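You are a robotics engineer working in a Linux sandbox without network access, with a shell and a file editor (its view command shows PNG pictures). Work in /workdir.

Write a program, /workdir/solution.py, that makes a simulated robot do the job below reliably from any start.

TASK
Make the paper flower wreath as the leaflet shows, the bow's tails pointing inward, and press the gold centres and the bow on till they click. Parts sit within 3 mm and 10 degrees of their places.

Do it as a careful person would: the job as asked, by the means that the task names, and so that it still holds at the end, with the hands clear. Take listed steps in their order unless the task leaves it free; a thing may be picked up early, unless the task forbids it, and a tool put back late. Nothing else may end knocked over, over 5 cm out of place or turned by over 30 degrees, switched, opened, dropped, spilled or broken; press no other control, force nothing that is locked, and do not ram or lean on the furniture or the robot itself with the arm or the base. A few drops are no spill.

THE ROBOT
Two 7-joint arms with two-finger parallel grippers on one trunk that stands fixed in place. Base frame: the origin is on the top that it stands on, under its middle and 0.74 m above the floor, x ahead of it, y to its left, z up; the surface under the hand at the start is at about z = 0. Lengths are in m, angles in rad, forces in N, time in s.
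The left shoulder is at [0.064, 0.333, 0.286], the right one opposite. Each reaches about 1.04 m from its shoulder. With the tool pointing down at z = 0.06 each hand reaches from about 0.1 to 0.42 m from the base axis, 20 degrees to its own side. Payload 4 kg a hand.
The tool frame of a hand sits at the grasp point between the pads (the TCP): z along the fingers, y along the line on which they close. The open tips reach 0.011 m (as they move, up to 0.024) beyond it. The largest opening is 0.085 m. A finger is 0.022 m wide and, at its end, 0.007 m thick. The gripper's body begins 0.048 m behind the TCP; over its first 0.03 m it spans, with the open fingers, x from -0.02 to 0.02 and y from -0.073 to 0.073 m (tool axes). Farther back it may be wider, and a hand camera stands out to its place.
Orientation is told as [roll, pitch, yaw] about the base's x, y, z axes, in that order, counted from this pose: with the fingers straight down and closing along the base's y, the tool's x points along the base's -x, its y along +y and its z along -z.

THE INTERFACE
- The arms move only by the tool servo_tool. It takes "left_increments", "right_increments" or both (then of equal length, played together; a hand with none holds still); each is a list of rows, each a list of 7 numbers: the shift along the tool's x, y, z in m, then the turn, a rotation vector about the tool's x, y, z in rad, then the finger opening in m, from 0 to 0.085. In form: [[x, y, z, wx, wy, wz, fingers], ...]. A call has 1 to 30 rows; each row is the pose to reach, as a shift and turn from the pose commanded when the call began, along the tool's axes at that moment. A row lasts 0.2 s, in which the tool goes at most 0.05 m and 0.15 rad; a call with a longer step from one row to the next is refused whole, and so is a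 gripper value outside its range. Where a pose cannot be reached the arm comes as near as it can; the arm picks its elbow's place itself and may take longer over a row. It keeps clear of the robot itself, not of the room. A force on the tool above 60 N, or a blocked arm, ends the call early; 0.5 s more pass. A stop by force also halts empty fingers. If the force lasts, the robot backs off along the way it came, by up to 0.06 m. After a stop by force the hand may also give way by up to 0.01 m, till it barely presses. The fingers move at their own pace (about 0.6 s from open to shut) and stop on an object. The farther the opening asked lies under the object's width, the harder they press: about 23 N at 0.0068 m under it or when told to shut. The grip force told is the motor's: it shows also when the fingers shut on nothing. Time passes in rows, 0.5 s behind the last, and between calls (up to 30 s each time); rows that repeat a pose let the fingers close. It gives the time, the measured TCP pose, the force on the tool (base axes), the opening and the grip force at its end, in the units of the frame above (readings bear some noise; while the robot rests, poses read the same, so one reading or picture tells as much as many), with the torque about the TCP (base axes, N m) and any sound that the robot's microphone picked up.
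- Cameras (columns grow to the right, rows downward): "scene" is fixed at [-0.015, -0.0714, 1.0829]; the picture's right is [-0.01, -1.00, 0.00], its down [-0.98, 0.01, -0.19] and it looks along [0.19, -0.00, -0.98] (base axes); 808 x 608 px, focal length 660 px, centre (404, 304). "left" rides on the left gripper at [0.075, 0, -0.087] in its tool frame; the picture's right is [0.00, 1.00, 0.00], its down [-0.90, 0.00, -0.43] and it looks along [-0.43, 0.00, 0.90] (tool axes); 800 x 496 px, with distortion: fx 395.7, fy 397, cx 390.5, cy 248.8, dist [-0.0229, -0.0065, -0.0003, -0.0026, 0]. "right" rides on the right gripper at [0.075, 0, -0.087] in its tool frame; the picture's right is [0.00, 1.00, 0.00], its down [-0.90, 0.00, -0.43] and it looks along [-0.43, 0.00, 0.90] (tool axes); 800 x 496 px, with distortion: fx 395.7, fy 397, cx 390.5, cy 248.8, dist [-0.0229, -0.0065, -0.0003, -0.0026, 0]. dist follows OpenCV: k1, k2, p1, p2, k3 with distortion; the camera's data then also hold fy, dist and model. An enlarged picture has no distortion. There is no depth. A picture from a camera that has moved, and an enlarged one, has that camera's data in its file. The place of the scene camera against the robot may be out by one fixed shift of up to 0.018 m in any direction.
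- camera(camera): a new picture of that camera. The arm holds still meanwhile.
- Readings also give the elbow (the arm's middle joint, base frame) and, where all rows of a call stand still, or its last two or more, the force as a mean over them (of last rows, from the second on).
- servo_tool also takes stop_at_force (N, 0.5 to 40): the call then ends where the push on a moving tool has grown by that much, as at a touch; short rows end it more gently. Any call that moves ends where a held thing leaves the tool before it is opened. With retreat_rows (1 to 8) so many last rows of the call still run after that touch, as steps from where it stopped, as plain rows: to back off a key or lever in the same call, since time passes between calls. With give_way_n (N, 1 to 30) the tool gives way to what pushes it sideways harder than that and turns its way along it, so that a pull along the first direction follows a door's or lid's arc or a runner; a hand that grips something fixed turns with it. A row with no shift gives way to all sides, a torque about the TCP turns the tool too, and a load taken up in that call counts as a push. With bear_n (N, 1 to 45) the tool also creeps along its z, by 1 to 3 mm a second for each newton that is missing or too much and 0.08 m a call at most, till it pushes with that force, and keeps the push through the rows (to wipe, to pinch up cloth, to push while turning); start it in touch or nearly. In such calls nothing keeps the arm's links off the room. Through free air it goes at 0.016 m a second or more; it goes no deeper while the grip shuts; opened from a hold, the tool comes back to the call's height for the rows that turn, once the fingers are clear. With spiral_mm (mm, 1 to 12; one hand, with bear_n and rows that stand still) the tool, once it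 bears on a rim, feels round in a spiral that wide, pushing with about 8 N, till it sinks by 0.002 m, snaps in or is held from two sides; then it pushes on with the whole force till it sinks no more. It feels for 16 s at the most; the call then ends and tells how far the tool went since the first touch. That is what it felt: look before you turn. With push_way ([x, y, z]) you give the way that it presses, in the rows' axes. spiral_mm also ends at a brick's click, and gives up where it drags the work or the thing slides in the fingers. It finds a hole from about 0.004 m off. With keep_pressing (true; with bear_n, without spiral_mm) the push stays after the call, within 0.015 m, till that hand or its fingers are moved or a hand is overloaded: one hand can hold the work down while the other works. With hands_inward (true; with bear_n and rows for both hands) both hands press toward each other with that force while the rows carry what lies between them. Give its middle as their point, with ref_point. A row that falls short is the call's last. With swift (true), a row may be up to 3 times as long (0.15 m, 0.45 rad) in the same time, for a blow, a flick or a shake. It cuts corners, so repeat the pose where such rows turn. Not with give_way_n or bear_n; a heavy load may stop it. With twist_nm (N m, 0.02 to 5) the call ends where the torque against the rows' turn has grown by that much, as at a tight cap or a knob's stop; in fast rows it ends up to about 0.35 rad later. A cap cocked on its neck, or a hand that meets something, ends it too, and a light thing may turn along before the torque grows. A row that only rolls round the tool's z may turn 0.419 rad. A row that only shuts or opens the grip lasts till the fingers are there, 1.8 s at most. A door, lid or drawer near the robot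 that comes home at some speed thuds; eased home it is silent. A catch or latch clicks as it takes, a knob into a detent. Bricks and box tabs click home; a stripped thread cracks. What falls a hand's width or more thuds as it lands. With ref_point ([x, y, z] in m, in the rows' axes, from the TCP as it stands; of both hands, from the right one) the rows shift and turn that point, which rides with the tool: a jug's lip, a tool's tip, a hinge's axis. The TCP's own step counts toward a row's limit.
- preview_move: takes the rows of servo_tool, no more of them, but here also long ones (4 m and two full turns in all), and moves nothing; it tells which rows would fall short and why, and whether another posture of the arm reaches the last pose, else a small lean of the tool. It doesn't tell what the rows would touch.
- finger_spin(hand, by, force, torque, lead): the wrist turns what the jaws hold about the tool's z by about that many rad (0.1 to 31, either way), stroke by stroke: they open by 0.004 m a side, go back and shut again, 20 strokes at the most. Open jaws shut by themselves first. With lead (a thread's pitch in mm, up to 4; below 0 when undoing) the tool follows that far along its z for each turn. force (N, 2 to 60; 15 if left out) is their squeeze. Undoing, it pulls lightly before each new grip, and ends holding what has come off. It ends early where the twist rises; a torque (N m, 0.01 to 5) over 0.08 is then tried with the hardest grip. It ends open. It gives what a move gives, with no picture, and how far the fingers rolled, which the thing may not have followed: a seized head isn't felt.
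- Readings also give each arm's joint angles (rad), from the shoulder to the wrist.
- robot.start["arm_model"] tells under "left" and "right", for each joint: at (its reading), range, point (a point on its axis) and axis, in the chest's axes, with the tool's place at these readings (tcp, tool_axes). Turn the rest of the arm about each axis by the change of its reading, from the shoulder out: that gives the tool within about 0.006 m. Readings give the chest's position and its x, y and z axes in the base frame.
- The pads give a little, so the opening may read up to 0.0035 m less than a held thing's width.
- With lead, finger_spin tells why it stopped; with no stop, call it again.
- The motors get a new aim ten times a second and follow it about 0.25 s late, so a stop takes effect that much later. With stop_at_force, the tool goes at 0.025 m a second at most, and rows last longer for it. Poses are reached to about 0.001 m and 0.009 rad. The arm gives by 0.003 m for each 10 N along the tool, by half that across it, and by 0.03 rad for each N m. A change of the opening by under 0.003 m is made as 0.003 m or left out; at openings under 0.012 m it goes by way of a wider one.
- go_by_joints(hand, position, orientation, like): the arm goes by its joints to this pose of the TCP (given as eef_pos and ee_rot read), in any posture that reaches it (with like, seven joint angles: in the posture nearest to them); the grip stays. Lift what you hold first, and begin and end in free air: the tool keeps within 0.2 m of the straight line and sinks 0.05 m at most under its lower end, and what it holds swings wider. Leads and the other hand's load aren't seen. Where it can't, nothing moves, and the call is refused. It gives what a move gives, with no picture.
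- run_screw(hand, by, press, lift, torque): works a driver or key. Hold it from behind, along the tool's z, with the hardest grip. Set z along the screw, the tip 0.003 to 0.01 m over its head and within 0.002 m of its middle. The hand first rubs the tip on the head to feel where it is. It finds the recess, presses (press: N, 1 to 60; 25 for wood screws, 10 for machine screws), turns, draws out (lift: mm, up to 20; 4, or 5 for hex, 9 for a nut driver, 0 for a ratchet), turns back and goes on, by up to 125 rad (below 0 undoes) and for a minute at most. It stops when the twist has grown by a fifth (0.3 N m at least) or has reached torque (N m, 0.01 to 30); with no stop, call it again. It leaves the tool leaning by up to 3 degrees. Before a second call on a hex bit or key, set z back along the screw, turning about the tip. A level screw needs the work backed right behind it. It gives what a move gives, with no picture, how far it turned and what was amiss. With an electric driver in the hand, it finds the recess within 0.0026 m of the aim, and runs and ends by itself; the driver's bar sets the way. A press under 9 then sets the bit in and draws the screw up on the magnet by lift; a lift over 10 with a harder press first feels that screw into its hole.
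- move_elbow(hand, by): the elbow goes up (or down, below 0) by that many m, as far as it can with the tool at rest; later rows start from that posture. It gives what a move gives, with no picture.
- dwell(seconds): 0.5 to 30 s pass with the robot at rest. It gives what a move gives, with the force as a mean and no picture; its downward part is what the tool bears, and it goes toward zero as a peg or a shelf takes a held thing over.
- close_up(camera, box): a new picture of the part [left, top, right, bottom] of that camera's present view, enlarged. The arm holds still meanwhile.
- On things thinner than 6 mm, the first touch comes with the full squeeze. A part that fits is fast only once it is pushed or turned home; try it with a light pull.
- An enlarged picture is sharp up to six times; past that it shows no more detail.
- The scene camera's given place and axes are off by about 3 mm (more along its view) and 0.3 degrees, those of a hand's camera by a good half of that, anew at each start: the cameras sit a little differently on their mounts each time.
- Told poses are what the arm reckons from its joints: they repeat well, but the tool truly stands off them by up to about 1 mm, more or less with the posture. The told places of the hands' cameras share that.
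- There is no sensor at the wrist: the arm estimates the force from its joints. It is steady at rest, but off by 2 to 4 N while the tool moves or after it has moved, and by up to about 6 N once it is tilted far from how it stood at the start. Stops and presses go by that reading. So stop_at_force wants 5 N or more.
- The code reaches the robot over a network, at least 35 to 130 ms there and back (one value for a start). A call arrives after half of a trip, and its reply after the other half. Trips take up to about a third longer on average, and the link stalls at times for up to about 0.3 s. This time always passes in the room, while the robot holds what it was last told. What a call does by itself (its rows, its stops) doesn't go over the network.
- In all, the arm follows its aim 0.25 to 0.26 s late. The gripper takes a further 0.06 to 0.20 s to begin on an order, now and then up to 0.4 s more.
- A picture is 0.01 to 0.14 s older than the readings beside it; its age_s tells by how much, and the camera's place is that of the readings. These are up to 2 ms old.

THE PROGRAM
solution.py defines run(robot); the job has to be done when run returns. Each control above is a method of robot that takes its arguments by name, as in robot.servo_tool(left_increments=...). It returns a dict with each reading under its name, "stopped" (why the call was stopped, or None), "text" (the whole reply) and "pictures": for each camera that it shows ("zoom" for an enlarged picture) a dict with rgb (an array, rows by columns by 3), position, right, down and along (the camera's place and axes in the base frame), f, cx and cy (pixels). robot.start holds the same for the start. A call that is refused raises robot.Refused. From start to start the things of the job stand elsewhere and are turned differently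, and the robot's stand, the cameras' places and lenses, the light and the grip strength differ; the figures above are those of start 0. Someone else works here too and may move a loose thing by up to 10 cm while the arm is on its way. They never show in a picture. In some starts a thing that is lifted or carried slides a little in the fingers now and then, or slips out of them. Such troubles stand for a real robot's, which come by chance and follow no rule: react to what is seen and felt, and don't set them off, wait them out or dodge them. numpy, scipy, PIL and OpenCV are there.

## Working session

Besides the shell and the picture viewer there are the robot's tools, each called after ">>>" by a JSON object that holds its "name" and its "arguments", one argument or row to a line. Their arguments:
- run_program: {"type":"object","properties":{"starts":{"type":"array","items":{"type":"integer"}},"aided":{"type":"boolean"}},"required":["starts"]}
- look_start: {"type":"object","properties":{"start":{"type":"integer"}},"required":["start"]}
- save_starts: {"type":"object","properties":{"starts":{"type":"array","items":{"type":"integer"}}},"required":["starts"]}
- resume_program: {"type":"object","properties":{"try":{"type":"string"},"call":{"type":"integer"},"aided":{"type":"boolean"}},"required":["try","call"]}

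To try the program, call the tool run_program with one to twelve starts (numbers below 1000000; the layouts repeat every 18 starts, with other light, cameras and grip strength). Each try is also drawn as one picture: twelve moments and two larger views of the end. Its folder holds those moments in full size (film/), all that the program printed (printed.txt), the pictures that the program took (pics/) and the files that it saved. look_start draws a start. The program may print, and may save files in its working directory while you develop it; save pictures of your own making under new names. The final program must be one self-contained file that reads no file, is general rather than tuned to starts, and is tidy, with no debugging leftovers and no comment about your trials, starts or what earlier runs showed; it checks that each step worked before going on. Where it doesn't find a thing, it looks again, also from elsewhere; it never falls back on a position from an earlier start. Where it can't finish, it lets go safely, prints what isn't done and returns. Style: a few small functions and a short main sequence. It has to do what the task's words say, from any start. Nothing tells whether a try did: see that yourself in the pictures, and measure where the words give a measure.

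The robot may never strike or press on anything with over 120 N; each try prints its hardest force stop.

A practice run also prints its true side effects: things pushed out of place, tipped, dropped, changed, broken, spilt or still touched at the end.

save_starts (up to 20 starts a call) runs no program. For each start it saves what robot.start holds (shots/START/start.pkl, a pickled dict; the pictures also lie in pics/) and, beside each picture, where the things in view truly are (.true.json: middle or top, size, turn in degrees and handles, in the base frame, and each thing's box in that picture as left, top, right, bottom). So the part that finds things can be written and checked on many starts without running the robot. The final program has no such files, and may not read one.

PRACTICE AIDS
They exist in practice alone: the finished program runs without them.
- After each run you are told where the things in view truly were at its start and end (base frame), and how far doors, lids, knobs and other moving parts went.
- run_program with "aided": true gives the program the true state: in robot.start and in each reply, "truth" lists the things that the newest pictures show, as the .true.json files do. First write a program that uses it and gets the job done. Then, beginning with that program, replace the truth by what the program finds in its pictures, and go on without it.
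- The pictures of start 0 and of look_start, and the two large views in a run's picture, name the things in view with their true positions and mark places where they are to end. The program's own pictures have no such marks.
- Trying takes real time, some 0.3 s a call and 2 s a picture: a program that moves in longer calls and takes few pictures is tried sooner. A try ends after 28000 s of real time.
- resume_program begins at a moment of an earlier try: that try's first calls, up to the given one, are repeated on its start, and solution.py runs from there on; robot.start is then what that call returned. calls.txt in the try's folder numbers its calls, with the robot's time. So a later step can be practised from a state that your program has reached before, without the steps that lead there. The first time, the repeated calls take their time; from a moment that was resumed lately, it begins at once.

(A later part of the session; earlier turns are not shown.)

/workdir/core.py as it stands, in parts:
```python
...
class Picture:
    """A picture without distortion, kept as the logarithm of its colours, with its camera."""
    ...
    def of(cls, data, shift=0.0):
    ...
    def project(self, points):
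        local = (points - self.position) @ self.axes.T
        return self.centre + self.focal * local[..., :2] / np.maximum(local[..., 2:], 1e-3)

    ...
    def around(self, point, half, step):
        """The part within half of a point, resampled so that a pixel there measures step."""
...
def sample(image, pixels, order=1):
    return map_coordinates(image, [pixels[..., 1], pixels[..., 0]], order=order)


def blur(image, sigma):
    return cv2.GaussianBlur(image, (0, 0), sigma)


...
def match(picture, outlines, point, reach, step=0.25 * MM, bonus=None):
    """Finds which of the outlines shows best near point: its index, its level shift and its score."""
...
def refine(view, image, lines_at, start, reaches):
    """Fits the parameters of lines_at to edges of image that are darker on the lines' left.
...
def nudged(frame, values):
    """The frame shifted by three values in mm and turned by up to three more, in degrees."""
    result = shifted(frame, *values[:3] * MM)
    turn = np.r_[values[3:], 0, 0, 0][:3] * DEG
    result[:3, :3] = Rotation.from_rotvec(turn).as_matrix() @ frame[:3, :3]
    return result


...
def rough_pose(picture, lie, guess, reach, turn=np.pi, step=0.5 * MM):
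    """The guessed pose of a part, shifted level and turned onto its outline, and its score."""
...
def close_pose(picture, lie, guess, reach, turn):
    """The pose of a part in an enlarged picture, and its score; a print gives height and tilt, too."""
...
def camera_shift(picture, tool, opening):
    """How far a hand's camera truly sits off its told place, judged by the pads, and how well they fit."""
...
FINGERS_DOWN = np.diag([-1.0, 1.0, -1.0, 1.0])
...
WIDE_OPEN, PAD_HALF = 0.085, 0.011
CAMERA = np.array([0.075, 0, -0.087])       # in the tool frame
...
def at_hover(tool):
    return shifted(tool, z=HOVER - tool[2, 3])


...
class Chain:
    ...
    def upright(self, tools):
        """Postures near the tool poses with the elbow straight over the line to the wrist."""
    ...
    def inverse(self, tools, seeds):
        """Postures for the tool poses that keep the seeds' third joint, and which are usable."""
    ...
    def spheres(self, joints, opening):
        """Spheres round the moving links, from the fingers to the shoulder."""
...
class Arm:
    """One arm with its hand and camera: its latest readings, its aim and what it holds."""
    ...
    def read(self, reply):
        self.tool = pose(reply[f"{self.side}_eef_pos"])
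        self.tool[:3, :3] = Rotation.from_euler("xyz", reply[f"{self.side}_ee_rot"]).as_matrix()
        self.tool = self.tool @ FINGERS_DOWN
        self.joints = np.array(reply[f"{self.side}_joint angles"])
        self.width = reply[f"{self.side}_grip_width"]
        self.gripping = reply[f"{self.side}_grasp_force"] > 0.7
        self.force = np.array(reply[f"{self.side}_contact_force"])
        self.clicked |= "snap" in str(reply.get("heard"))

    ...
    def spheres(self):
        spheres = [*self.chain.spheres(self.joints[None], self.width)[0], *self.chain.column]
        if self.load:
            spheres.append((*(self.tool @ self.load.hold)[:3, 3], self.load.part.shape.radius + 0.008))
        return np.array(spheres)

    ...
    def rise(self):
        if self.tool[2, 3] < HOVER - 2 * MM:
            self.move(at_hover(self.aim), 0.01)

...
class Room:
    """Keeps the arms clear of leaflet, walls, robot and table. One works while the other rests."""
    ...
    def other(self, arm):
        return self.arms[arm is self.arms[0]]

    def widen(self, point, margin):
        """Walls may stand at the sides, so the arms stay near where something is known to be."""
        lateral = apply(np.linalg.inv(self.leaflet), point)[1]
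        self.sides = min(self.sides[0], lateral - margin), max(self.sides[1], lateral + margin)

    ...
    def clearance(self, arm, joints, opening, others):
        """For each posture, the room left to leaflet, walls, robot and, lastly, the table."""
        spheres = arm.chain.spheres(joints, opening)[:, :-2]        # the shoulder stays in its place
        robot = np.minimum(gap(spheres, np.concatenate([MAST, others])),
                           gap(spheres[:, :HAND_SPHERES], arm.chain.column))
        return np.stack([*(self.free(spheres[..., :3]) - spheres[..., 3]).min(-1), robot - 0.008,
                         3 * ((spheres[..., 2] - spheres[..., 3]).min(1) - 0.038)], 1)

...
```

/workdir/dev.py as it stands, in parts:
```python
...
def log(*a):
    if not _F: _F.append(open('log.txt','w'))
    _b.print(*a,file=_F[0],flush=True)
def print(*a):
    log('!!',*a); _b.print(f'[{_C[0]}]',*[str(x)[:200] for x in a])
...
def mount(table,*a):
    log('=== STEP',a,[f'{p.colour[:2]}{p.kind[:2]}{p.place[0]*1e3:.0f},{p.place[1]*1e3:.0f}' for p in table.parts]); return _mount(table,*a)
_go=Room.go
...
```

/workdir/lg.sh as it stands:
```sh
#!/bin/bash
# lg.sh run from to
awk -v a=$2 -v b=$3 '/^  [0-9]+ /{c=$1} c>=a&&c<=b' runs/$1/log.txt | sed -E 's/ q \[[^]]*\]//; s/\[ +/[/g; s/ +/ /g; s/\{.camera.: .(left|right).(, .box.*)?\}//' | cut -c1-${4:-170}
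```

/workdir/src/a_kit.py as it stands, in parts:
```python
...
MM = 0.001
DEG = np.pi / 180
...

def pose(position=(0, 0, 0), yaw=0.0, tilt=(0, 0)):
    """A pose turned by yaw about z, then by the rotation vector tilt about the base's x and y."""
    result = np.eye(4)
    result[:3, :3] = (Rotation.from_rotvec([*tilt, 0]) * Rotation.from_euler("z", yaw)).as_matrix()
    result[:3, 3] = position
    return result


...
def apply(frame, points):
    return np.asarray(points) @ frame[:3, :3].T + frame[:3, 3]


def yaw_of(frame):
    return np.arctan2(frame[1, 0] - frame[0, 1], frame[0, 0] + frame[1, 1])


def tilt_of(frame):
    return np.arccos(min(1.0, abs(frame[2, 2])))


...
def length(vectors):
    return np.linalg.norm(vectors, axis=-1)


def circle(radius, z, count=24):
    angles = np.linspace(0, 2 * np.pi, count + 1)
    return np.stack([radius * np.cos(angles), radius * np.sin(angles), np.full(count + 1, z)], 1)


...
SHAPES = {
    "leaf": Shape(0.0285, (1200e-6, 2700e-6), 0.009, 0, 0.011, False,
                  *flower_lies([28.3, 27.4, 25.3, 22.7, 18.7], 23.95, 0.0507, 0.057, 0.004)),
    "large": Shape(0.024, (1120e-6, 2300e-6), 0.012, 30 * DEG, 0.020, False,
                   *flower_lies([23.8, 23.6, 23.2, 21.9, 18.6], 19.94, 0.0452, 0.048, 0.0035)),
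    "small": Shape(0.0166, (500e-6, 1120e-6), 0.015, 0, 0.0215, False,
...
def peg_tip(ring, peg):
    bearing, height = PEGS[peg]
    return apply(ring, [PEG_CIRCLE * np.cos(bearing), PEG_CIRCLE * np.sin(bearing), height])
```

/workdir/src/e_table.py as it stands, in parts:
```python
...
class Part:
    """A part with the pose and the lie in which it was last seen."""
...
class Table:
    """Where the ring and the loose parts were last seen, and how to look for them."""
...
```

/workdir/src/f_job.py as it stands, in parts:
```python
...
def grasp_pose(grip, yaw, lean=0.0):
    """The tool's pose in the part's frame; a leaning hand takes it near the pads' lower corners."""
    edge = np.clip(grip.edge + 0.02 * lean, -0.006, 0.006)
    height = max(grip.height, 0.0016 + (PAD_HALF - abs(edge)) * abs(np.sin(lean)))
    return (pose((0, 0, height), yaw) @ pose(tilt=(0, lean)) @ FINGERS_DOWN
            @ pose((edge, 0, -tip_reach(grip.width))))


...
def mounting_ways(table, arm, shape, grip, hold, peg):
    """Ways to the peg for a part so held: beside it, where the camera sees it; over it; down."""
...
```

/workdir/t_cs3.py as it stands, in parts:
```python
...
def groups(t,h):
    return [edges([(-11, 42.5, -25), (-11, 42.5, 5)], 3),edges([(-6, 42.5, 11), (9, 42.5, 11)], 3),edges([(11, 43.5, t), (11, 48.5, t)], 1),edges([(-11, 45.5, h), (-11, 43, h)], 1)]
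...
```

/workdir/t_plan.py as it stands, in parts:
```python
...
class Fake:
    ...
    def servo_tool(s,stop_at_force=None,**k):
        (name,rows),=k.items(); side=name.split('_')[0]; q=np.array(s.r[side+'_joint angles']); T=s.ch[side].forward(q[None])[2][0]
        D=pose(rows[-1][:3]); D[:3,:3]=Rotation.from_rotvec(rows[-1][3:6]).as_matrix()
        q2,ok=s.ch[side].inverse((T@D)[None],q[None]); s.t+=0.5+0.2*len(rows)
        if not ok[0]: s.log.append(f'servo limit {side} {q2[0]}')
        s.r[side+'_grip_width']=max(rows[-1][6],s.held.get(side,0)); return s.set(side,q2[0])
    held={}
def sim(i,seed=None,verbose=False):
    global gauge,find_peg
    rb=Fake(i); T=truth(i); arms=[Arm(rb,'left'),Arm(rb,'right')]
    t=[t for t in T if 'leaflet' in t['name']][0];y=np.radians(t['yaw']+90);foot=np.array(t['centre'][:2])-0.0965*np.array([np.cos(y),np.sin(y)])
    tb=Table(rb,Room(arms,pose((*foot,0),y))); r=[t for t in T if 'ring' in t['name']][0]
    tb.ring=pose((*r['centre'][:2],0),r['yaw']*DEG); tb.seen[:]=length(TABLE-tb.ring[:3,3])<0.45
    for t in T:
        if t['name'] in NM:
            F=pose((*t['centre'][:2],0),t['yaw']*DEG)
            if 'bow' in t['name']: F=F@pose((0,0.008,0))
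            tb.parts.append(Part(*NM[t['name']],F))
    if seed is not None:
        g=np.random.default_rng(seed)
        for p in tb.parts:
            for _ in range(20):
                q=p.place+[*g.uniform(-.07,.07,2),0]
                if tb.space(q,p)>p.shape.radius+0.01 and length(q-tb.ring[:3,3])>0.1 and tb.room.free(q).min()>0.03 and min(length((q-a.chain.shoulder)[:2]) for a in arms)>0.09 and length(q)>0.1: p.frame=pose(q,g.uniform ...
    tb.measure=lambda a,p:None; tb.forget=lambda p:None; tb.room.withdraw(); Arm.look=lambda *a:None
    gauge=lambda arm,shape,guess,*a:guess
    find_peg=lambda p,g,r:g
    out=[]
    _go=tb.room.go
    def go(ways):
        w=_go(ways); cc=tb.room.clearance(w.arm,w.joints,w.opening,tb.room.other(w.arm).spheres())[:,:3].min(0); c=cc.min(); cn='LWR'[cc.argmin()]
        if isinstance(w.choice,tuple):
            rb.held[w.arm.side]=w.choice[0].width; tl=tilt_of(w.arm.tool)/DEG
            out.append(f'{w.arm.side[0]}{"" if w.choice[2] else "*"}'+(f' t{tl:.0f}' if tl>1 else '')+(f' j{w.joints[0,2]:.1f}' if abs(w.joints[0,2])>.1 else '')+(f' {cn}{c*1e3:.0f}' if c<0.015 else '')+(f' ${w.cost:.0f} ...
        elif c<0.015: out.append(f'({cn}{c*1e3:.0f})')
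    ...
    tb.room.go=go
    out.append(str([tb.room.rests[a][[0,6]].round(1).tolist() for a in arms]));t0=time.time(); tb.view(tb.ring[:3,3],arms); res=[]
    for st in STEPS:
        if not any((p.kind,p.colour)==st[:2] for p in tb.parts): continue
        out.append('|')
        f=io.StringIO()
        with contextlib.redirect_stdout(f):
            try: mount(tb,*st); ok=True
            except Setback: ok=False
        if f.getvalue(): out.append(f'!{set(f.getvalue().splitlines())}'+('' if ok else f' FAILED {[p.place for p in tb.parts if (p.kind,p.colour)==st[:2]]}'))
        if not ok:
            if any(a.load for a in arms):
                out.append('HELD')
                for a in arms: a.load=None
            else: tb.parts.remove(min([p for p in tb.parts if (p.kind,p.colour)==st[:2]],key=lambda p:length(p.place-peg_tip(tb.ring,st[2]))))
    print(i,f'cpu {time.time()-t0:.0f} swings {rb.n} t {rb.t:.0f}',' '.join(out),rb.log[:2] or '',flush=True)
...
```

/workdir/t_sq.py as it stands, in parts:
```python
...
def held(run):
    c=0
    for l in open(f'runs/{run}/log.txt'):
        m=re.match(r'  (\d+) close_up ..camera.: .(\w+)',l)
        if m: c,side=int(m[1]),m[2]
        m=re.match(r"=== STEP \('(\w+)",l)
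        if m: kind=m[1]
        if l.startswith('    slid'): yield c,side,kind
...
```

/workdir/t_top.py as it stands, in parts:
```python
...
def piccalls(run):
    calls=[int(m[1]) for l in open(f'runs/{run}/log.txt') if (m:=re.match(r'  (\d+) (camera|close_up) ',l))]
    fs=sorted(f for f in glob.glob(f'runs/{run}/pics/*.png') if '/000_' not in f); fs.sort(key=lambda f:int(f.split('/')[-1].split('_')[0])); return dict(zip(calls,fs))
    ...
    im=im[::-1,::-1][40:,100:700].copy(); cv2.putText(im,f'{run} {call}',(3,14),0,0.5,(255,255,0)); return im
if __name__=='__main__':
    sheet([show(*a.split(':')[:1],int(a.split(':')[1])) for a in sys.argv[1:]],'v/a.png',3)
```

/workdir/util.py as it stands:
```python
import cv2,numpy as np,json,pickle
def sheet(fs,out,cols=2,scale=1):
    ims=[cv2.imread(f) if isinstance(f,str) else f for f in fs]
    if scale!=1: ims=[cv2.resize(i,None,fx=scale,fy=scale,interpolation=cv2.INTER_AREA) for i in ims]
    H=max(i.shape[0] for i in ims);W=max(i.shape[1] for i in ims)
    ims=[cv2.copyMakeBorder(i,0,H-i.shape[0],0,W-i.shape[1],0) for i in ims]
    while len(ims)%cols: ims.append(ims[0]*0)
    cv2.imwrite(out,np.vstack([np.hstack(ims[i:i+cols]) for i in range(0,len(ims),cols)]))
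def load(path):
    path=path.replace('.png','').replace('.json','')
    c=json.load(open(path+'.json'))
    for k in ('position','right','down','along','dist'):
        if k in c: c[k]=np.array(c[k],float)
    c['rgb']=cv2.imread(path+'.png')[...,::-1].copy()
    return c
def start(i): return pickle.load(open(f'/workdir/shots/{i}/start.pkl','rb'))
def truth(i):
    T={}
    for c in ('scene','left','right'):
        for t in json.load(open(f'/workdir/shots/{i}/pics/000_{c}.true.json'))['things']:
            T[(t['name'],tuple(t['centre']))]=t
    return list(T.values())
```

```bash
cd /workdir && python - <<'EOF'
s=open('t_plan.py').read()
s=s.replace("global gauge,find_peg","global find_peg").replace("    gauge=lambda arm,shape,guess,*a:guess\n","    Part.gauge=lambda *a,**k:True\n").replace("except Setback: ok=False","except (Setback,Impasse): ok=False")
s=s.replace("s.r[side+'_grip_width']=max(rows[-1][6],s.held.get(side,0));","s.r[side+'_grip_width']=max(rows[-1][6],s.held.get(side,0)); s.r[side+'_grasp_force']=10*(rows[-1][6]<s.held.get(side,0));")
open('t_plan.py','w').write(s)
EOF
ls shots | tr '\n' ' '; grep -n "q \[" runs/022_start28/log.txt | sed -n 8,12p | cut -c1-170; python - <<'EOF'
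import sys
sys.path.insert(0,'/workdir')
from t_plan import *
rb=Fake(10); arms=[Arm(rb,'left'),Arm(rb,'right')]
print(arms[0].chain.limits.T, arms[0].chain.shoulder)
tb=Table(rb,Room(arms,pose((0.48,0.138,0),-44*DEG))); tb.ring=pose((0.3691,0.2354,0),-133.5*DEG)
for p in ((0.18,0.35,0),(0.426,0.407,0)): tb.room.widen(np.array(p),0.1)
sh=SHAPES['leaf']; g=sh.upright.grips[0]; hold=np.linalg.inv(grasp_pose(g,0))
print(peg_tip(tb.ring,'red'),tb.room.sides)
for arm in arms:
    print(arm.side,len(mounting_ways(tb,arm,sh,g,hold,'red')))
    for yaw in yaw_of(tb.ring)+np.arange(0,6)*60*DEG:
        seated=pose((*peg_tip(tb.ring,'red')[:2],sh.seat),yaw)@np.linalg.inv(hold)
        tools=np.array([at_hover(seated@pose((-0.045,0,0))),at_hover(seated),seated])
        j,ok=arm.chain.inverse(tools,arm.chain.upright(tools))
        o=tb.room.other(arm); others=np.concatenate([o.chain.spheres(tb.room.rests[o][None],WIDE_OPEN)[0],o.chain.column])
        print(ok,j[:,3],j[2],(tb.room.clearance(arm,j,0.06,others)[:,:3].min(0)*1e3).round())
EOF
```

```text
0 1 10 11 12 13 14 15 16 17 2 3 4 5 6 7 8 9 31:  15 t40 go l [426.7 407.7  74.7] [  0.1   0.  141.1] w 61.1 g 0.1 F [0.4, 0.2, -0.3] q [-0.22  0.52 -0.    2.06 -0.    0.56  0.9 ] 
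39:  18 t42 se l [425.9 408.3  44.5] [  0.1   0.  139.3] w 61.1 g 0.2 F [0.1, -0.7, -0.6] q [-0.22  0.59 -0.01  2.09  0.01  0.47  0.92] 
40:  19 t44 se l [425.9 408.1  24.4] [  0.2   0.  139.3] w 61.1 g 0.1 F [0.0, 0.8, -0.6] q [-0.22  0.64 -0.01  2.1   0.01  0.41  0.91] 
41:  20 t45 se l [425.9 408.1  24.5] [  0.2   0.  139.3] w 50.8 g 15.5 F [0.0, 0.8, -0.3] q [-0.22  0.64 -0.01  2.1   0.01  0.41  0.91] 
42:  21 t47 se l [426.5 408.2  75.3] [  0.1   0.  139.3] w 50.5 g 14.1 F [-0.1, 0.1, -1.2] q [-0.23  0.52 -0.02  2.06  0.01  0.56  0.91] 
[[-3.054 -2.199 -3.054  0.035 -3.054 -2.042 -3.054]
 [ 3.054  2.199  3.054  2.531  3.054  2.042  3.054]] [0.06  0.33  0.286]
[0.318 0.284 0.025] (np.float64(-0.7385489419683473), np.float64(0.26952658963714415))
left 11
[ True  True  True] [2.479 2.415 2.452] [ 0.17   0.512  0.     2.452 -0.     0.177 -0.982] [151. 175. 119.]
[ True  True  True] [2.346 2.415 2.452] [ 0.17   0.512  0.     2.452 -0.     0.177 -2.029] [151. 203. 137.]
[False False False] [2.279 2.415 2.452] [ 0.17   0.512  0.     2.452 -0.     0.177 -3.076] [151. 191. 105.]
[ True  True  True] [2.333 2.415 2.452] [ 0.17   0.512  0.     2.452 -0.     0.177  2.16 ] [151. 172. 132.]
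[ True  True  True] [2.465 2.415 2.452] [ 0.17   0.512  0.     2.452 -0.     0.177  1.113] [161. 191. 122.]
[False  True  True] [2.547 2.415 2.452] [ 0.17   0.512  0.     2.452 -0.     0.177  0.065] [162. 203. 118.]
right 0
[ True  True  True] [1.084 0.834 0.867] [ 1.171  1.119  0.     0.867  0.     1.156 -0.36 ] [151. 107. -23.]
[ True  True  True] [1.042 0.834 0.866] [1.172 1.119 0.    0.866 0.    1.157 0.687] [151. 108. -23.]
[ True  True  True] [0.773 0.834 0.866] [1.172 1.119 0.    0.866 0.    1.157 1.734] [151. 110. -26.]
[ True  True  True] [0.47  0.834 0.867] [1.172 1.119 0.    0.867 0.    1.156 2.782] [151. 110. -23.]
[ True  True  True] [0.546 0.835 0.867] [ 1.172  1.118  0.     0.867  0.     1.156 -2.454] [161. 110. -23.]
[ True  True  True] [0.873 0.835 0.867] [ 1.172  1.118  0.     0.867  0.     1.156 -1.407] [162. 109. -23.]
```

>>> {"name": "save_starts", "arguments": {
  "starts": [28]
}}

```text
shots/28: start.pkl, pics/000_scene.true.json, pics/000_right.true.json, pics/000_left.true.json
```

```bash
cd /workdir && ./lg.sh 022_start27 312 362 130 | grep -E "exact|rough|slid|!!|peg"; ls runs/022_start27/d03[1-6]*; python -c "
from util import *
import glob
fs=sorted(glob.glob('runs/022_start27/d03[1-6]*close*'))[:8]+sorted(glob.glob('runs/022_start22/d0290*'))+sorted(glob.glob('runs/022_start29/d039[36]*'))
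sheet(fs,'v/a.png',4)"
```

```text
 rough (306.2,-311.5,0.0) yaw 129.0 tilt 0.0 -> (306.9,-313.1,0.0) yaw 129.0 tilt 0.0 0.78
 rough (306.9,-313.1,0.0) yaw 129.0 tilt 0.0 -> (307.0,-313.0,0.0) yaw 129.0 tilt 0.0 0.79
 exact (306.5,-312.4,-1.8) yaw 129.0 tilt 0.6 1.0
 rough (306.9,-313.1,0.0) yaw 129.0 tilt 0.0 -> (309.0,-316.2,0.0) yaw 126.0 tilt 0.0 0.58
 peg [341.773 -71.133 17. ] [342.017 -69.164 17. ]
 rough (341.8,-116.3,46.7) yaw -90.0 tilt 0.2 -> (342.3,-115.2,46.7) yaw -90.0 tilt 0.2 0.54
 exact (342.1,-117.7,43.6) yaw -90.0 tilt 2.9 0.0
!! Trouble with the purple bow: it sits askew in the fingers.
 rough (200.0,-230.0,0.0) yaw -120.0 tilt 0.0 -> (201.3,-228.8,0.0) yaw -120.0 tilt 0.0 0.78
 rough (201.3,-228.8,0.0) yaw -120.0 tilt 0.0 -> (200.9,-228.9,0.0) yaw -120.0 tilt 0.0 0.81
 exact (199.9,-230.8,-3.5) yaw -120.2 tilt 2.3 0.83
 rough (201.3,-228.8,0.0) yaw -120.0 tilt 0.0 -> (203.8,-226.5,0.0) yaw -123.0 tilt 0.0 0.55
 peg [342.017 -69.164 17. ] [342.168 -69.404 17. ]
 rough (342.1,-113.7,46.0) yaw -89.8 tilt 0.3 -> (342.1,-112.2,46.0) yaw -89.8 tilt 0.3 0.51
 exact (342.0,-113.7,44.4) yaw -90.9 tilt 1.9 0.0
!! Trouble with the purple bow: it sits askew in the fingers.
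 rough (200.0,-230.0,0.0) yaw -120.0 tilt 0.0 -> (202.8,-229.1,0.0) yaw -120.0 tilt 0.0 0.76
 rough (202.8,-229.1,0.0) yaw -120.0 tilt 0.0 -> (202.5,-229.2,0.0) yaw -120.0 tilt 0.0 0.72
 exact (201.4,-231.3,-3.7) yaw -121.2 tilt 2.6 0.89
 rough (202.8,-229.1,0.0) yaw -120.0 tilt 0.0 -> (205.1,-226.6,0.0) yaw -123.0 tilt 0.0 0.56
 peg [342.168 -69.404 17. ] [341.764 -68.852 17. ]
 rough (342.0,-113.8,46.3) yaw -89.8 tilt 0.0 -> (342.7,-111.7,46.3) yaw -89.8 tilt 0.0 0.48
 exact (342.4,-113.9,44.1) yaw -90.9 tilt 2.3 0.81
 slid 2.2 hold (0.1,0.2,-30.6) yaw -1.0 tilt 2.4
 rough (341.5,-69.0,22.2) yaw -90.1 tilt 0.1 -> (342.0,-69.3,22.2) yaw -90.1 tilt 0.1 0.53
 exact (341.8,-69.0,22.4) yaw -90.1 tilt 0.7 0.81
 slid 0.4 hold (0.0,0.6,-30.4) yaw -1.0 tilt 2.2
 rough (342.4,-68.9,12.4) yaw -90.1 tilt 0.2 -> (341.7,-68.9,12.4) yaw -90.1 tilt 0.2 0.56
 exact (341.8,-68.9,12.4) yaw -90.3 tilt 0.5 0.0
!! Trouble with the purple bow: it sits askew in the fingers.
runs/022_start27/d0317_close100.jpg
runs/022_start27/d0317_close57.jpg
runs/022_start27/d0323_peg.jpg
runs/022_start27/d0324_close0.jpg
runs/022_start27/d0333_close83.jpg
runs/022_start27/d0339_peg.jpg
runs/022_start27/d0340_close0.jpg
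runs/022_start27/d0349_close56.jpg
runs/022_start27/d0349_close88.jpg
runs/022_start27/d0355_peg.jpg
runs/022_start27/d0356_close80.jpg
runs/022_start27/d0359_close80.jpg
runs/022_start27/d0362_close0.jpg
```

View /workdir/v/a.png

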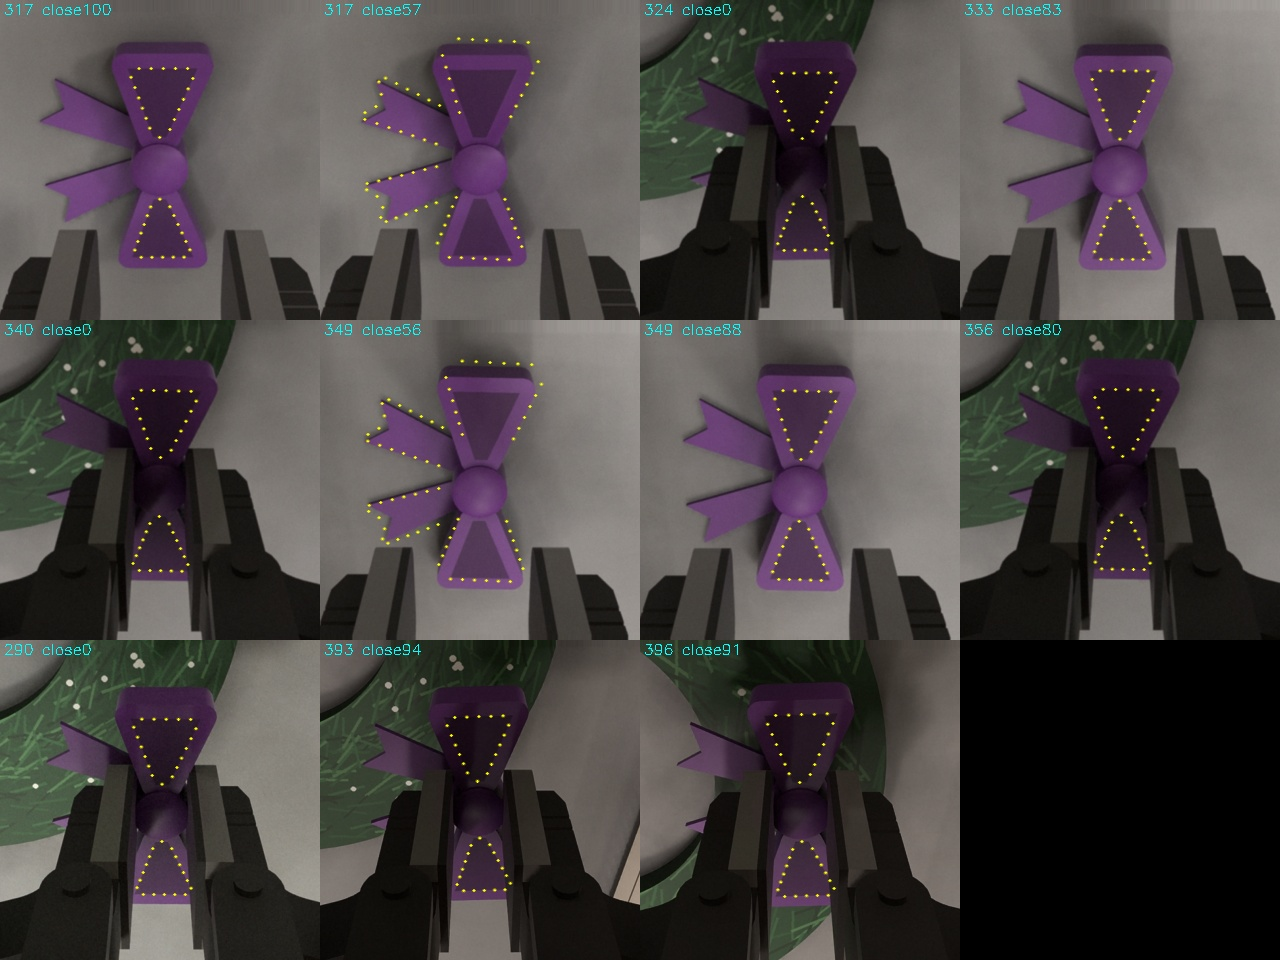

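```bash
cd /workdir && cat > t_bow2.py <<'EOF'
from t_top import *
import pickle,os
def P(s):
    m=re.match(r'\(([-\d.]+),([-\d.]+),([-\d.]+)\) yaw ([-\d.]+)',s); return pose(np.array(m.groups()[:3],float)*MM,float(m[4])*DEG)
def collect(kind):
    out=[]
    for f in sorted(glob.glob('runs/012_*/log.txt')+glob.glob('runs/022_*/log.txt')):
        run=f[5:-8]; pc=piccalls(run); on=False; L=open(f).read().splitlines(); tool={}
        for i,l in enumerate(L):
            if l.startswith('=== STEP'): on=l.startswith(f"=== STEP ('{kind}'")
            if m:=re.match(r'  (\d+) t\d+ \w\w (\w) \[([^]]*)\] \[([^]]*)\] w ([\d.]+) g ([-\d.]+)',l):
                T=pose(np.array(m[3].split(),float)*MM); T[:3,:3]=Rotation.from_euler('xyz',np.array(m[4].split(),float)*DEG).as_matrix(); tool[m[2]]=(T@FINGERS_DOWN,float(m[6])>1,float(m[5]))
            if on and (m:=re.match(r"  (\d+) close_up \{'camera': '(\w)",l)) and 'rough' in L[i+1] and 'exact' in L[i+2]:
                out.append(dict(run=run,call=int(m[1]),file=pc[int(m[1])],guess=P(L[i+1].split('rough ')[1]),exact=P(L[i+2].split('exact ')[1]),tool=tool[m[2]][0],held=tool[m[2]][1],w=tool[m[2]][2],side=m[2]))
    return out
_S={}
def shift(run,side):
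    if (run,side) not in _S:
        s={'l':'left','r':'right'}[side]; best=(np.zeros(3),0.55)
        n=int(run.split('start')[1]); st=start(n%18); 
        T=pose(st[s+'_eef_pos']); 
        c=load(f'runs/{run}/pics/000_{s}.png'); p=Picture.of(c)
        A=np.array([c['right'],c['down'],c['along']]); B=np.array([(0,1,0),(-.9,0,-.43),(-.43,0,.9)]); B=B/length(B)[:,None]
        T=pose(); T[:3,:3]=A.T@B; T[:3,3]=c['position']-T[:3,:3]@CAMERA
        _S[run,side]=camera_shift(p,T,0.0852)[0]
    return _S[run,side]
def picture(d): return Picture.of(load(d['file']),d['tool'][:3,:3]@shift(d['run'],d['side']))
def report(D,fit):
    tab=[];hand={};sh=[]
    for d in D:
        f,s=fit(d); sh.append(s)
        if d['held']: h=FINGERS_DOWN@np.linalg.inv(d['tool'])@f; hand.setdefault(d['run'],[]).append((*h[:3,3]*1e3,tilt_of(h)/DEG,s))
        else: tab.append((f[2,3]*1e3,tilt_of(f)/DEG,s))
    tab=np.array(tab); print('table z',tab[:,0].mean().round(2),tab[:,0].std().round(2),tab[:,0].min().round(1),'tilt',tab[:,1].mean().round(2),tab[:,1].max().round(1),'share min',np.sort(tab[:,2])[:3].round(2))
    H=np.concatenate(list(hand.values())); dev=np.concatenate([np.array(v)[:3]-np.mean(v[:3],0) for v in hand.values()])
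    print('hand mean',H.mean(0).round(2),'std',H.std(0).round(2),'within',dev.std(0).round(2),'max',np.abs(dev).max(0).round(1),'share',np.sort(H[:,4])[:6].round(2))
    return hand
if __name__=='__main__':
    D=collect('bow'); print(len(D)); lie=SHAPES['bow'].upright
    for d in D: d['p']=picture(d)
    h=report(D,lambda d:close_pose(d['p'],lie,d['guess'],0.006,15*DEG))
    for k,v in list(h.items())[:8]: print(k,np.array(v).round(1).tolist()[:3])
EOF
time python t_bow2.py
```

```text
92
table z -1.01 1.64 -4.7 tilt 0.79 5.0 share min [0.83 0.86 0.89]
hand mean [  0.14   0.06 -29.36   1.1    0.86] std [1.07 0.33 1.35 0.9  0.26] within [0.65 0.14 0.64 0.44 0.14] max [2.5 0.3 1.3 0.9 0.6] share [0.   0.   0.   0.   0.   0.78]
012_start11 [[1.4, 0.0, -28.9, 1.2, 0.9], [1.0, 0.2, -27.6, 0.2, 1.0], [0.5, 0.5, -27.4, 0.2, 0.9]]
012_start12 [[1.8, -0.3, -29.8, 1.5, 0.8], [0.5, -0.1, -28.5, 0.6, 1.0], [0.6, -0.2, -28.0, 0.4, 1.0]]
012_start13 [[0.8, 0.2, -30.0, 1.2, 0.8], [-0.1, -0.0, -28.6, 0.4, 1.0], [-0.4, -0.0, -28.1, 0.3, 1.0]]
012_start14 [[1.4, -0.8, -29.5, 1.2, 0.9], [-0.1, -0.4, -27.8, 0.1, 1.0], [0.1, -0.4, -28.2, 0.1, 1.0]]
012_start15 [[0.4, -0.4, -28.6, 0.9, 1.0], [-0.3, -0.4, -28.2, 0.1, 1.0], [-0.5, -0.3, -28.1, 0.1, 1.0]]
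012_start17 [[0.7, -0.2, -29.3, 1.7, 0.9], [-0.5, -0.3, -27.4, 0.5, 1.0], [-0.3, 0.2, -27.7, 0.6, 1.0]]
012_start5 [[-0.3, -0.2, -29.8, 1.2, 1.0], [-0.6, -0.4, -29.1, 0.6, 0.9], [-0.6, 0.0, -29.2, 1.1, 0.9]]
012_start6 [[0.5, 0.2, -28.6, 1.5, 0.9], [-0.8, 0.2, -27.5, 0.4, 1.0], [-0.8, 0.1, -27.4, 0.3, 1.0]]
real	0m15.508s
user	0m15.374s
sys	0m0.844s
```

```bash
cd /workdir && cat > t_bow3.py <<'EOF'
from t_bow2 import *
from dataclasses import replace
def cp(picture, lie, guess, reach, turn, reaches=(10,7,4,3), sigma=1.0, chan=(1/3,1/3,1/3), step=0.1):
    frame, score = rough_pose(picture, lie, guess, reach, turn, 0.25 * MM)
    view = picture.around(frame[:3, 3], length(lie.marks).max() + 0.016, step * MM)
    values, share = refine(view, blur((view.log@np.array(chan)).astype('f4'), sigma), lambda trial: apply(nudged(frame, trial), lie.marks), np.zeros(6), reaches)
    return nudged(frame, values), share
if __name__=='__main__':
    D=collect('bow'); lie=SHAPES['bow'].upright
    for d in D: d['p']=picture(d)
    for name,l,kw in (('base',lie,{}),('reach',lie,dict(reaches=(20,14,10,7,4,3))),('reach+blur',lie,dict(reaches=(20,14,10,7,4,3),sigma=1.8)),
                      ('rb',lie,dict(reaches=(20,14,10,7,4,3),sigma=1.5,chan=(0.5,0,0.5))),('insets',replace(lie,outline=lie.marks),dict(sigma=1.5))):
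        print(name); report(D,lambda d:cp(d['p'],l,d['guess'],0.006,15*DEG,**kw))
EOF
time python t_bow3.py
```

```text
base
table z -1.01 1.64 -4.7 tilt 0.79 5.0 share min [0.83 0.86 0.89]
hand mean [  0.14   0.06 -29.36   1.1    0.91] std [1.07 0.33 1.35 0.9  0.09] within [0.65 0.14 0.64 0.44 0.05] max [2.5 0.3 1.3 0.9 0.1] share [0.67 0.69 0.72 0.75 0.75 0.78]
reach
table z -1.01 1.64 -4.7 tilt 0.79 5.0 share min [0.83 0.86 0.89]
hand mean [  0.14   0.06 -29.36   1.09   0.91] std [1.07 0.33 1.36 0.86 0.09] within [0.65 0.14 0.64 0.44 0.05] max [2.5 0.3 1.3 0.9 0.1] share [0.67 0.69 0.72 0.72 0.75 0.78]
reach+blur
table z -0.96 1.61 -4.5 tilt 0.77 4.9 share min [0.86 0.89 0.92]
hand mean [  0.11   0.06 -29.32   1.06   0.92] std [1.07 0.34 1.33 0.83 0.07] within [0.65 0.14 0.64 0.45 0.04] max [2.5 0.3 1.3 0.9 0.1] share [0.75 0.78 0.78 0.81 0.81 0.81]
rb
table z -1.06 1.62 -4.7 tilt 0.81 5.2 share min [0.83 0.86 0.89]
hand mean [  0.16   0.07 -29.4    1.09   0.92] std [1.06 0.33 1.34 0.85 0.08] within [0.64 0.13 0.63 0.45 0.05] max [2.5 0.3 1.3 0.9 0.1] share [0.69 0.75 0.75 0.78 0.78 0.81]
insets
table z -0.97 1.61 -4.6 tilt 0.77 5.0 share min [0.83 0.86 0.86]
hand mean [  0.11   0.06 -29.33   1.07   0.92] std [1.07 0.33 1.34 0.84 0.07] within [0.65 0.14 0.64 0.44 0.05] max [2.5 0.3 1.3 0.9 0.1] share [0.72 0.75 0.75 0.78 0.78 0.78]
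real	1m8.938s
user	1m11.819s
sys	0m0.671s
```

```bash
cd /workdir && cat > t_bow4.py <<'EOF'
from t_bow3 import *
D=collect('bow'); lie=SHAPES['bow'].upright
ims=[]
sel=[d for d in D if d['run']=='022_start27' and d['call'] in(317,333)]+[d for d in D if d['run']=='012_start12' and d['held']][:2]
for d in sel:
    p=picture(d); f,s=cp(p,lie,d['guess'],0.006,15*DEG)
    v=p.around(f[:3,3]+(0,0,0.01),0.033,0.075*MM); g=v.log.mean(2); g=(g-np.percentile(g,2))/(np.percentile(g,90)-np.percentile(g,2))
    im=cv2.cvtColor(np.clip(g*255,0,255).astype('u1'),cv2.COLOR_GRAY2BGR)
    for a in v.project(apply(f,lie.marks)[:,0]): cv2.circle(im,tuple(np.round(a*16).astype(int).tolist()),24,(0,255,255),-1,cv2.LINE_AA,4)
    im=im[:,240:640].copy(); cv2.putText(im,f"{d['run']} {d['call']} {s:.2f}",(3,14),0,0.5,(255,255,0)); ims.append(im)
sheet(ims,'v/a.png',4)
EOF
python t_bow4.py
```

```text
(no output)
```

View /workdir/v/a.png

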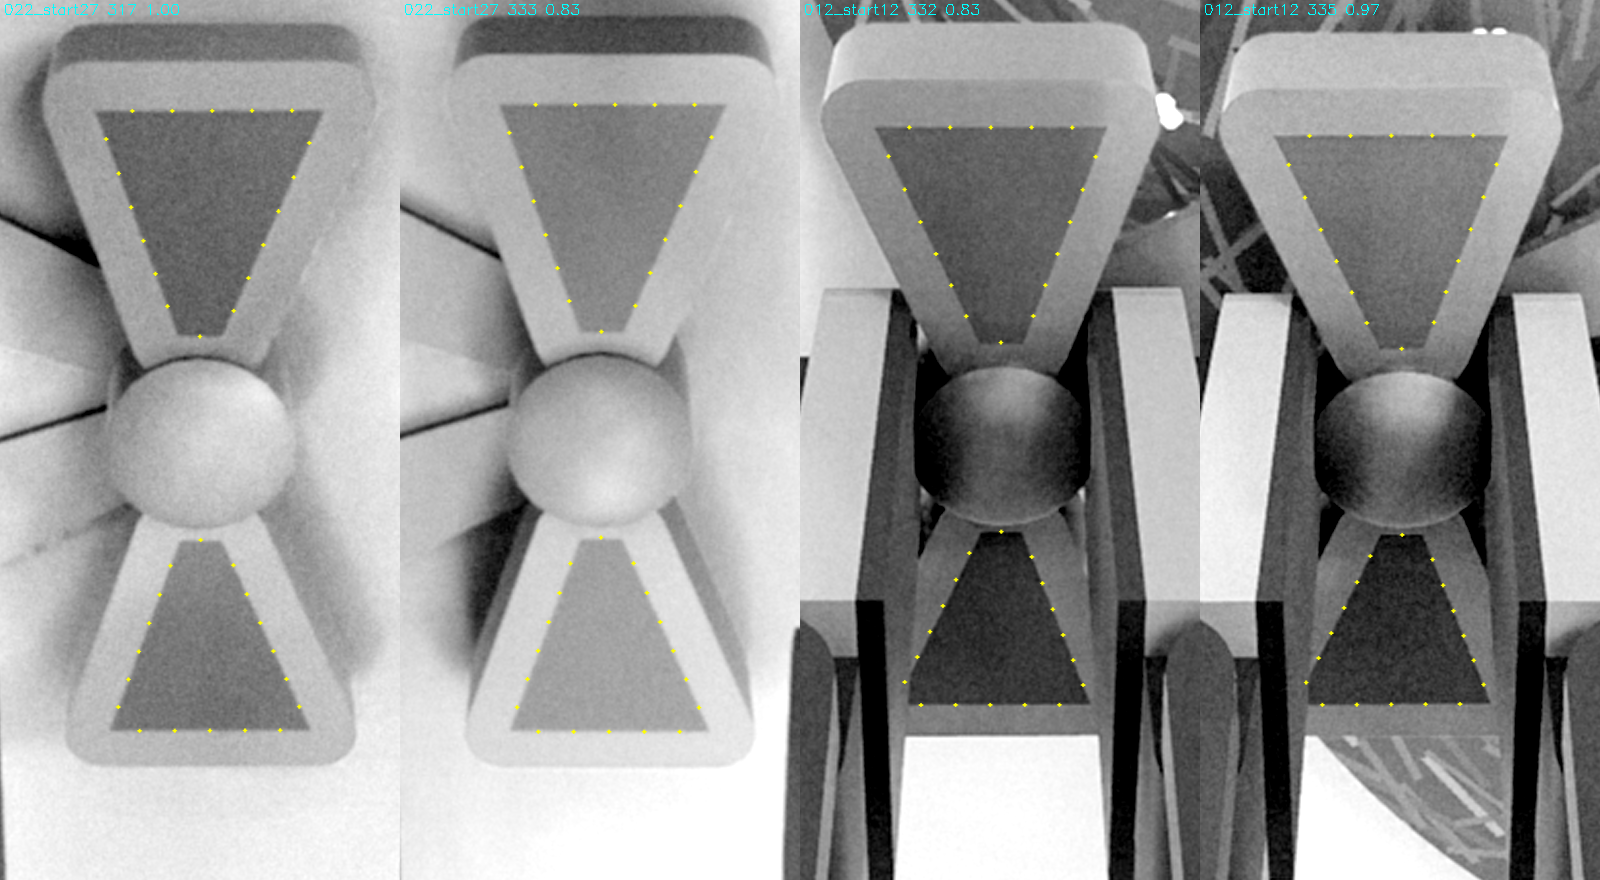

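```bash
cd /workdir && cat > t_bow4.py <<'EOF'
from t_bow3 import *
D=collect('bow'); lie=SHAPES['bow'].upright
np.set_printoptions(precision=1,suppress=True,linewidth=250)
def resid(p,f,lin=False):
    view=p.around(f[:3,3],0.045,0.1*MM); im=view.log.mean(2); im=blur(np.exp(im) if lin else im,1.0)
    pixels=view.project(apply(f,lie.marks)); along=pixels[:,1]-pixels[:,0]; n=along[:,::-1]*[-1,1]/length(along)[:,None]
    off=np.arange(-9,9.01,0.125); pr=sample(im,pixels[:,:1]+off[:,None]*n[:,None],3); rise=pr[:,16:]-pr[:,:-16]
    return off[8:-8][rise.argmax(1)]
for run in ('012_start12','022_start16'):
    sel=[d for d in D if d['run']==run and d['held']]
    f,s=cp(picture(sel[1]),lie,sel[1]['guess'],0.006,15*DEG); H=np.linalg.inv(sel[1]['tool'])@f
    for d in sel:
        c=load(d['file']); print(d['call'],c['rgb'].shape,c['f'],c.get('fy'),c['cx'],c['cy'],[l for l in open(f'runs/{run}/log.txt') if l.startswith(f"  {d['call']} ")][0][-32:-1]); print(resid(picture(d),d['tool']@H))
EOF
python t_bow4.py
```

```text
332 (499, 800, 3) 803.9 None 404.1 124.2 ', 'box': [193, 189, 582, 430]}
[-1.4 -1.6 -2.  -2.5 -2.2 -2.4 -2.9 -2.9 -2.8 -2.9 -2.9  1.9  2.1  2.4  2.6  2.5  3.   3.2 -4.  -3.5 -4.  -3.6 -4.2 -3.9  3.8  3.2  3.4  2.9  3.4 -3.1 -1.2 -0.9 -1.2 -1.  -0.5 -3. ]
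335 (499, 800, 3) 816.6 None 408.5 117.2 ', 'box': [194, 193, 577, 431]}
[ 0.  -0.1  0.1  0.   0.1  0.2  0.   0.1  0.1  0.2  0.   0.4 -0.1  0.1  0.  -0.2  0.1  0.5 -0.1  0.  -0.2 -0.5  0.  -0.2  0.   0.  -0.2 -0.4  0.1 -2.5  0.  -0.2 -0.5 -0.1  0.   0.2]
338 (499, 800, 3) 805.9 None 407.3 122.0 ', 'box': [192, 190, 580, 431]}
[ 0.9  0.6  0.8  0.9  0.8  0.6 -3.8 -3.6 -3.8 -3.8 -3.6  3.5  3.4  3.   2.8  2.8  2.5  4.1 -2.5 -2.8 -2.5 -2.4 -2.9 -2.4  5.   4.9  4.9  4.9  4.2 -2.2 -1.9 -2.  -1.  -1.1 -1.9 -4.6]
332 (499, 800, 3) 805.8 None 398.9 121.9 ', 'box': [196, 190, 584, 431]}
[-0.9 -0.9 -0.9 -0.6 -1.  -1.5 -3.6 -3.4 -3.5 -3.1 -3.2  0.5  1.6  1.9  2.   2.4  2.8  4.2 -3.4 -3.6 -3.8 -4.2 -4.1 -4.2  3.8  3.8  4.   4.   3.9 -1.8 -1.5 -1.5 -1.  -1.1 -0.6 -3.6]
335 (499, 800, 3) 821.1 None 397.9 120.7 ', 'box': [200, 192, 581, 428]}
[ 0.2 -0.2 -0.1  0.2 -0.1  0.2  0.1  0.   0.   0.   0.1 -1.4  0.2  0.5 -0.1 -0.1  0.   0.4  0.   0.1  0.  -0.1  0.1  0.  -0.1  0.  -0.1  0.   0.   0.1  0.   0.   0.  -0.1 -0.2  0. ]
338 (499, 800, 3) 807.9 None 397.8 120.5 ', 'box': [197, 191, 584, 431]}
[ 0.1  0.8  0.2  0.4  0.5  0.4 -1.5 -1.6 -1.5 -1.5 -1.4 -0.6  0.9  0.9  0.8  0.9  0.9  2.2 -0.2 -0.5 -0.4 -0.4 -0.2 -0.2  1.4  1.2  1.4  1.6  1.8 -0.6 -0.6 -0.9 -0.9 -0.6 -0.6 -1.4]
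```

```bash
cd /workdir && cat > t_bow4.py <<'EOF'
from t_bow3 import *
D=collect('bow')
np.set_printoptions(precision=3,suppress=True,linewidth=250)
def canon(d):
    c=load(d['file']); p=Picture.of(c); F=1000
    u,v=np.meshgrid(np.arange(-300,300),np.arange(-100,420))
    m=np.stack([u/F*p.focal[0]+p.centre[0],v/F*p.focal[1]+p.centre[1]],-1).astype('f4')
    return cv2.remap(p.log.mean(2),m,None,cv2.INTER_CUBIC),c
for run in ('012_start12','022_start16','022_start27'):
    sel=[d for d in D if d['run']==run and d['held']][:3]
    A,_=canon(sel[1])
    for d in (sel[0],sel[2]):
        B,c=canon(d); out=[]
        for (x0,y0,x1,y1) in ((120,290,230,400),(370,290,480,400),(215,130,265,200),(335,130,385,200),(240,10,360,100),(265,330,335,410)):
            def e(I): I=blur(I,1.2); return np.hypot(cv2.Sobel(I,5,1,0),cv2.Sobel(I,5,0,1))
            a=e(A)[y0:y1,x0:x1]; b=e(B)[y0-8:y1+8,x0-8:x1+8]
            r=cv2.resize(cv2.matchTemplate(b,a,cv2.TM_CCOEFF_NORMED),None,fx=10,fy=10,interpolation=cv2.INTER_CUBIC); k=np.unravel_index(r.argmax(),r.shape); out.append((round((k[1]-84.5)/10,1),round((k[0]-84.5)/10,1)))
        print(run,d['call'],[tuple(map(float,o)) for o in out])
    if run=='012_start12': cv2.imwrite('v/a.png',np.hstack([np.clip((I-2)*80,0,255) for I in (A,B)]))
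print(c.keys())
EOF
python t_bow4.py
```

```text
012_start12 332 [(1.4, 0.2), (-1.4, 0.2), (1.4, -0.4), (-1.2, 0.2), (-0.6, 0.2), (-0.2, 1.4)]
012_start12 338 [(-0.2, 0.2), (0.2, 0.2), (-0.2, -0.4), (-0.2, 0.4), (0.4, 0.2), (-0.0, 0.2)]
022_start16 332 [(1.2, -0.4), (-1.0, -0.2), (1.2, 0.2), (-0.8, -0.4), (1.4, 0.2), (0.4, 0.2)]
022_start16 338 [(-0.0, 0.0), (0.2, 0.2), (0.2, 0.4), (-0.2, 0.4), (-0.2, 0.2), (0.2, -0.2)]
022_start27 324 [(-0.4, 0.2), (0.4, 0.0), (-3.6, 0.2), (0.6, 0.2), (-2.4, 8.4), (3.2, 7.2)]
022_start27 356 [(-0.2, 0.2), (-0.0, -0.4), (0.2, -0.4), (-0.2, -0.2), (-0.6, -0.6), (0.0, -0.8)]
dict_keys(['position', 'right', 'down', 'along', 'f', 'cx', 'cy', 'age_s', 'rgb'])[ WARN:0@0.962] global loadsave.cpp:1063 imwrite_ Unsupported depth image for selected encoder is fallbacked to CV_8U.
```

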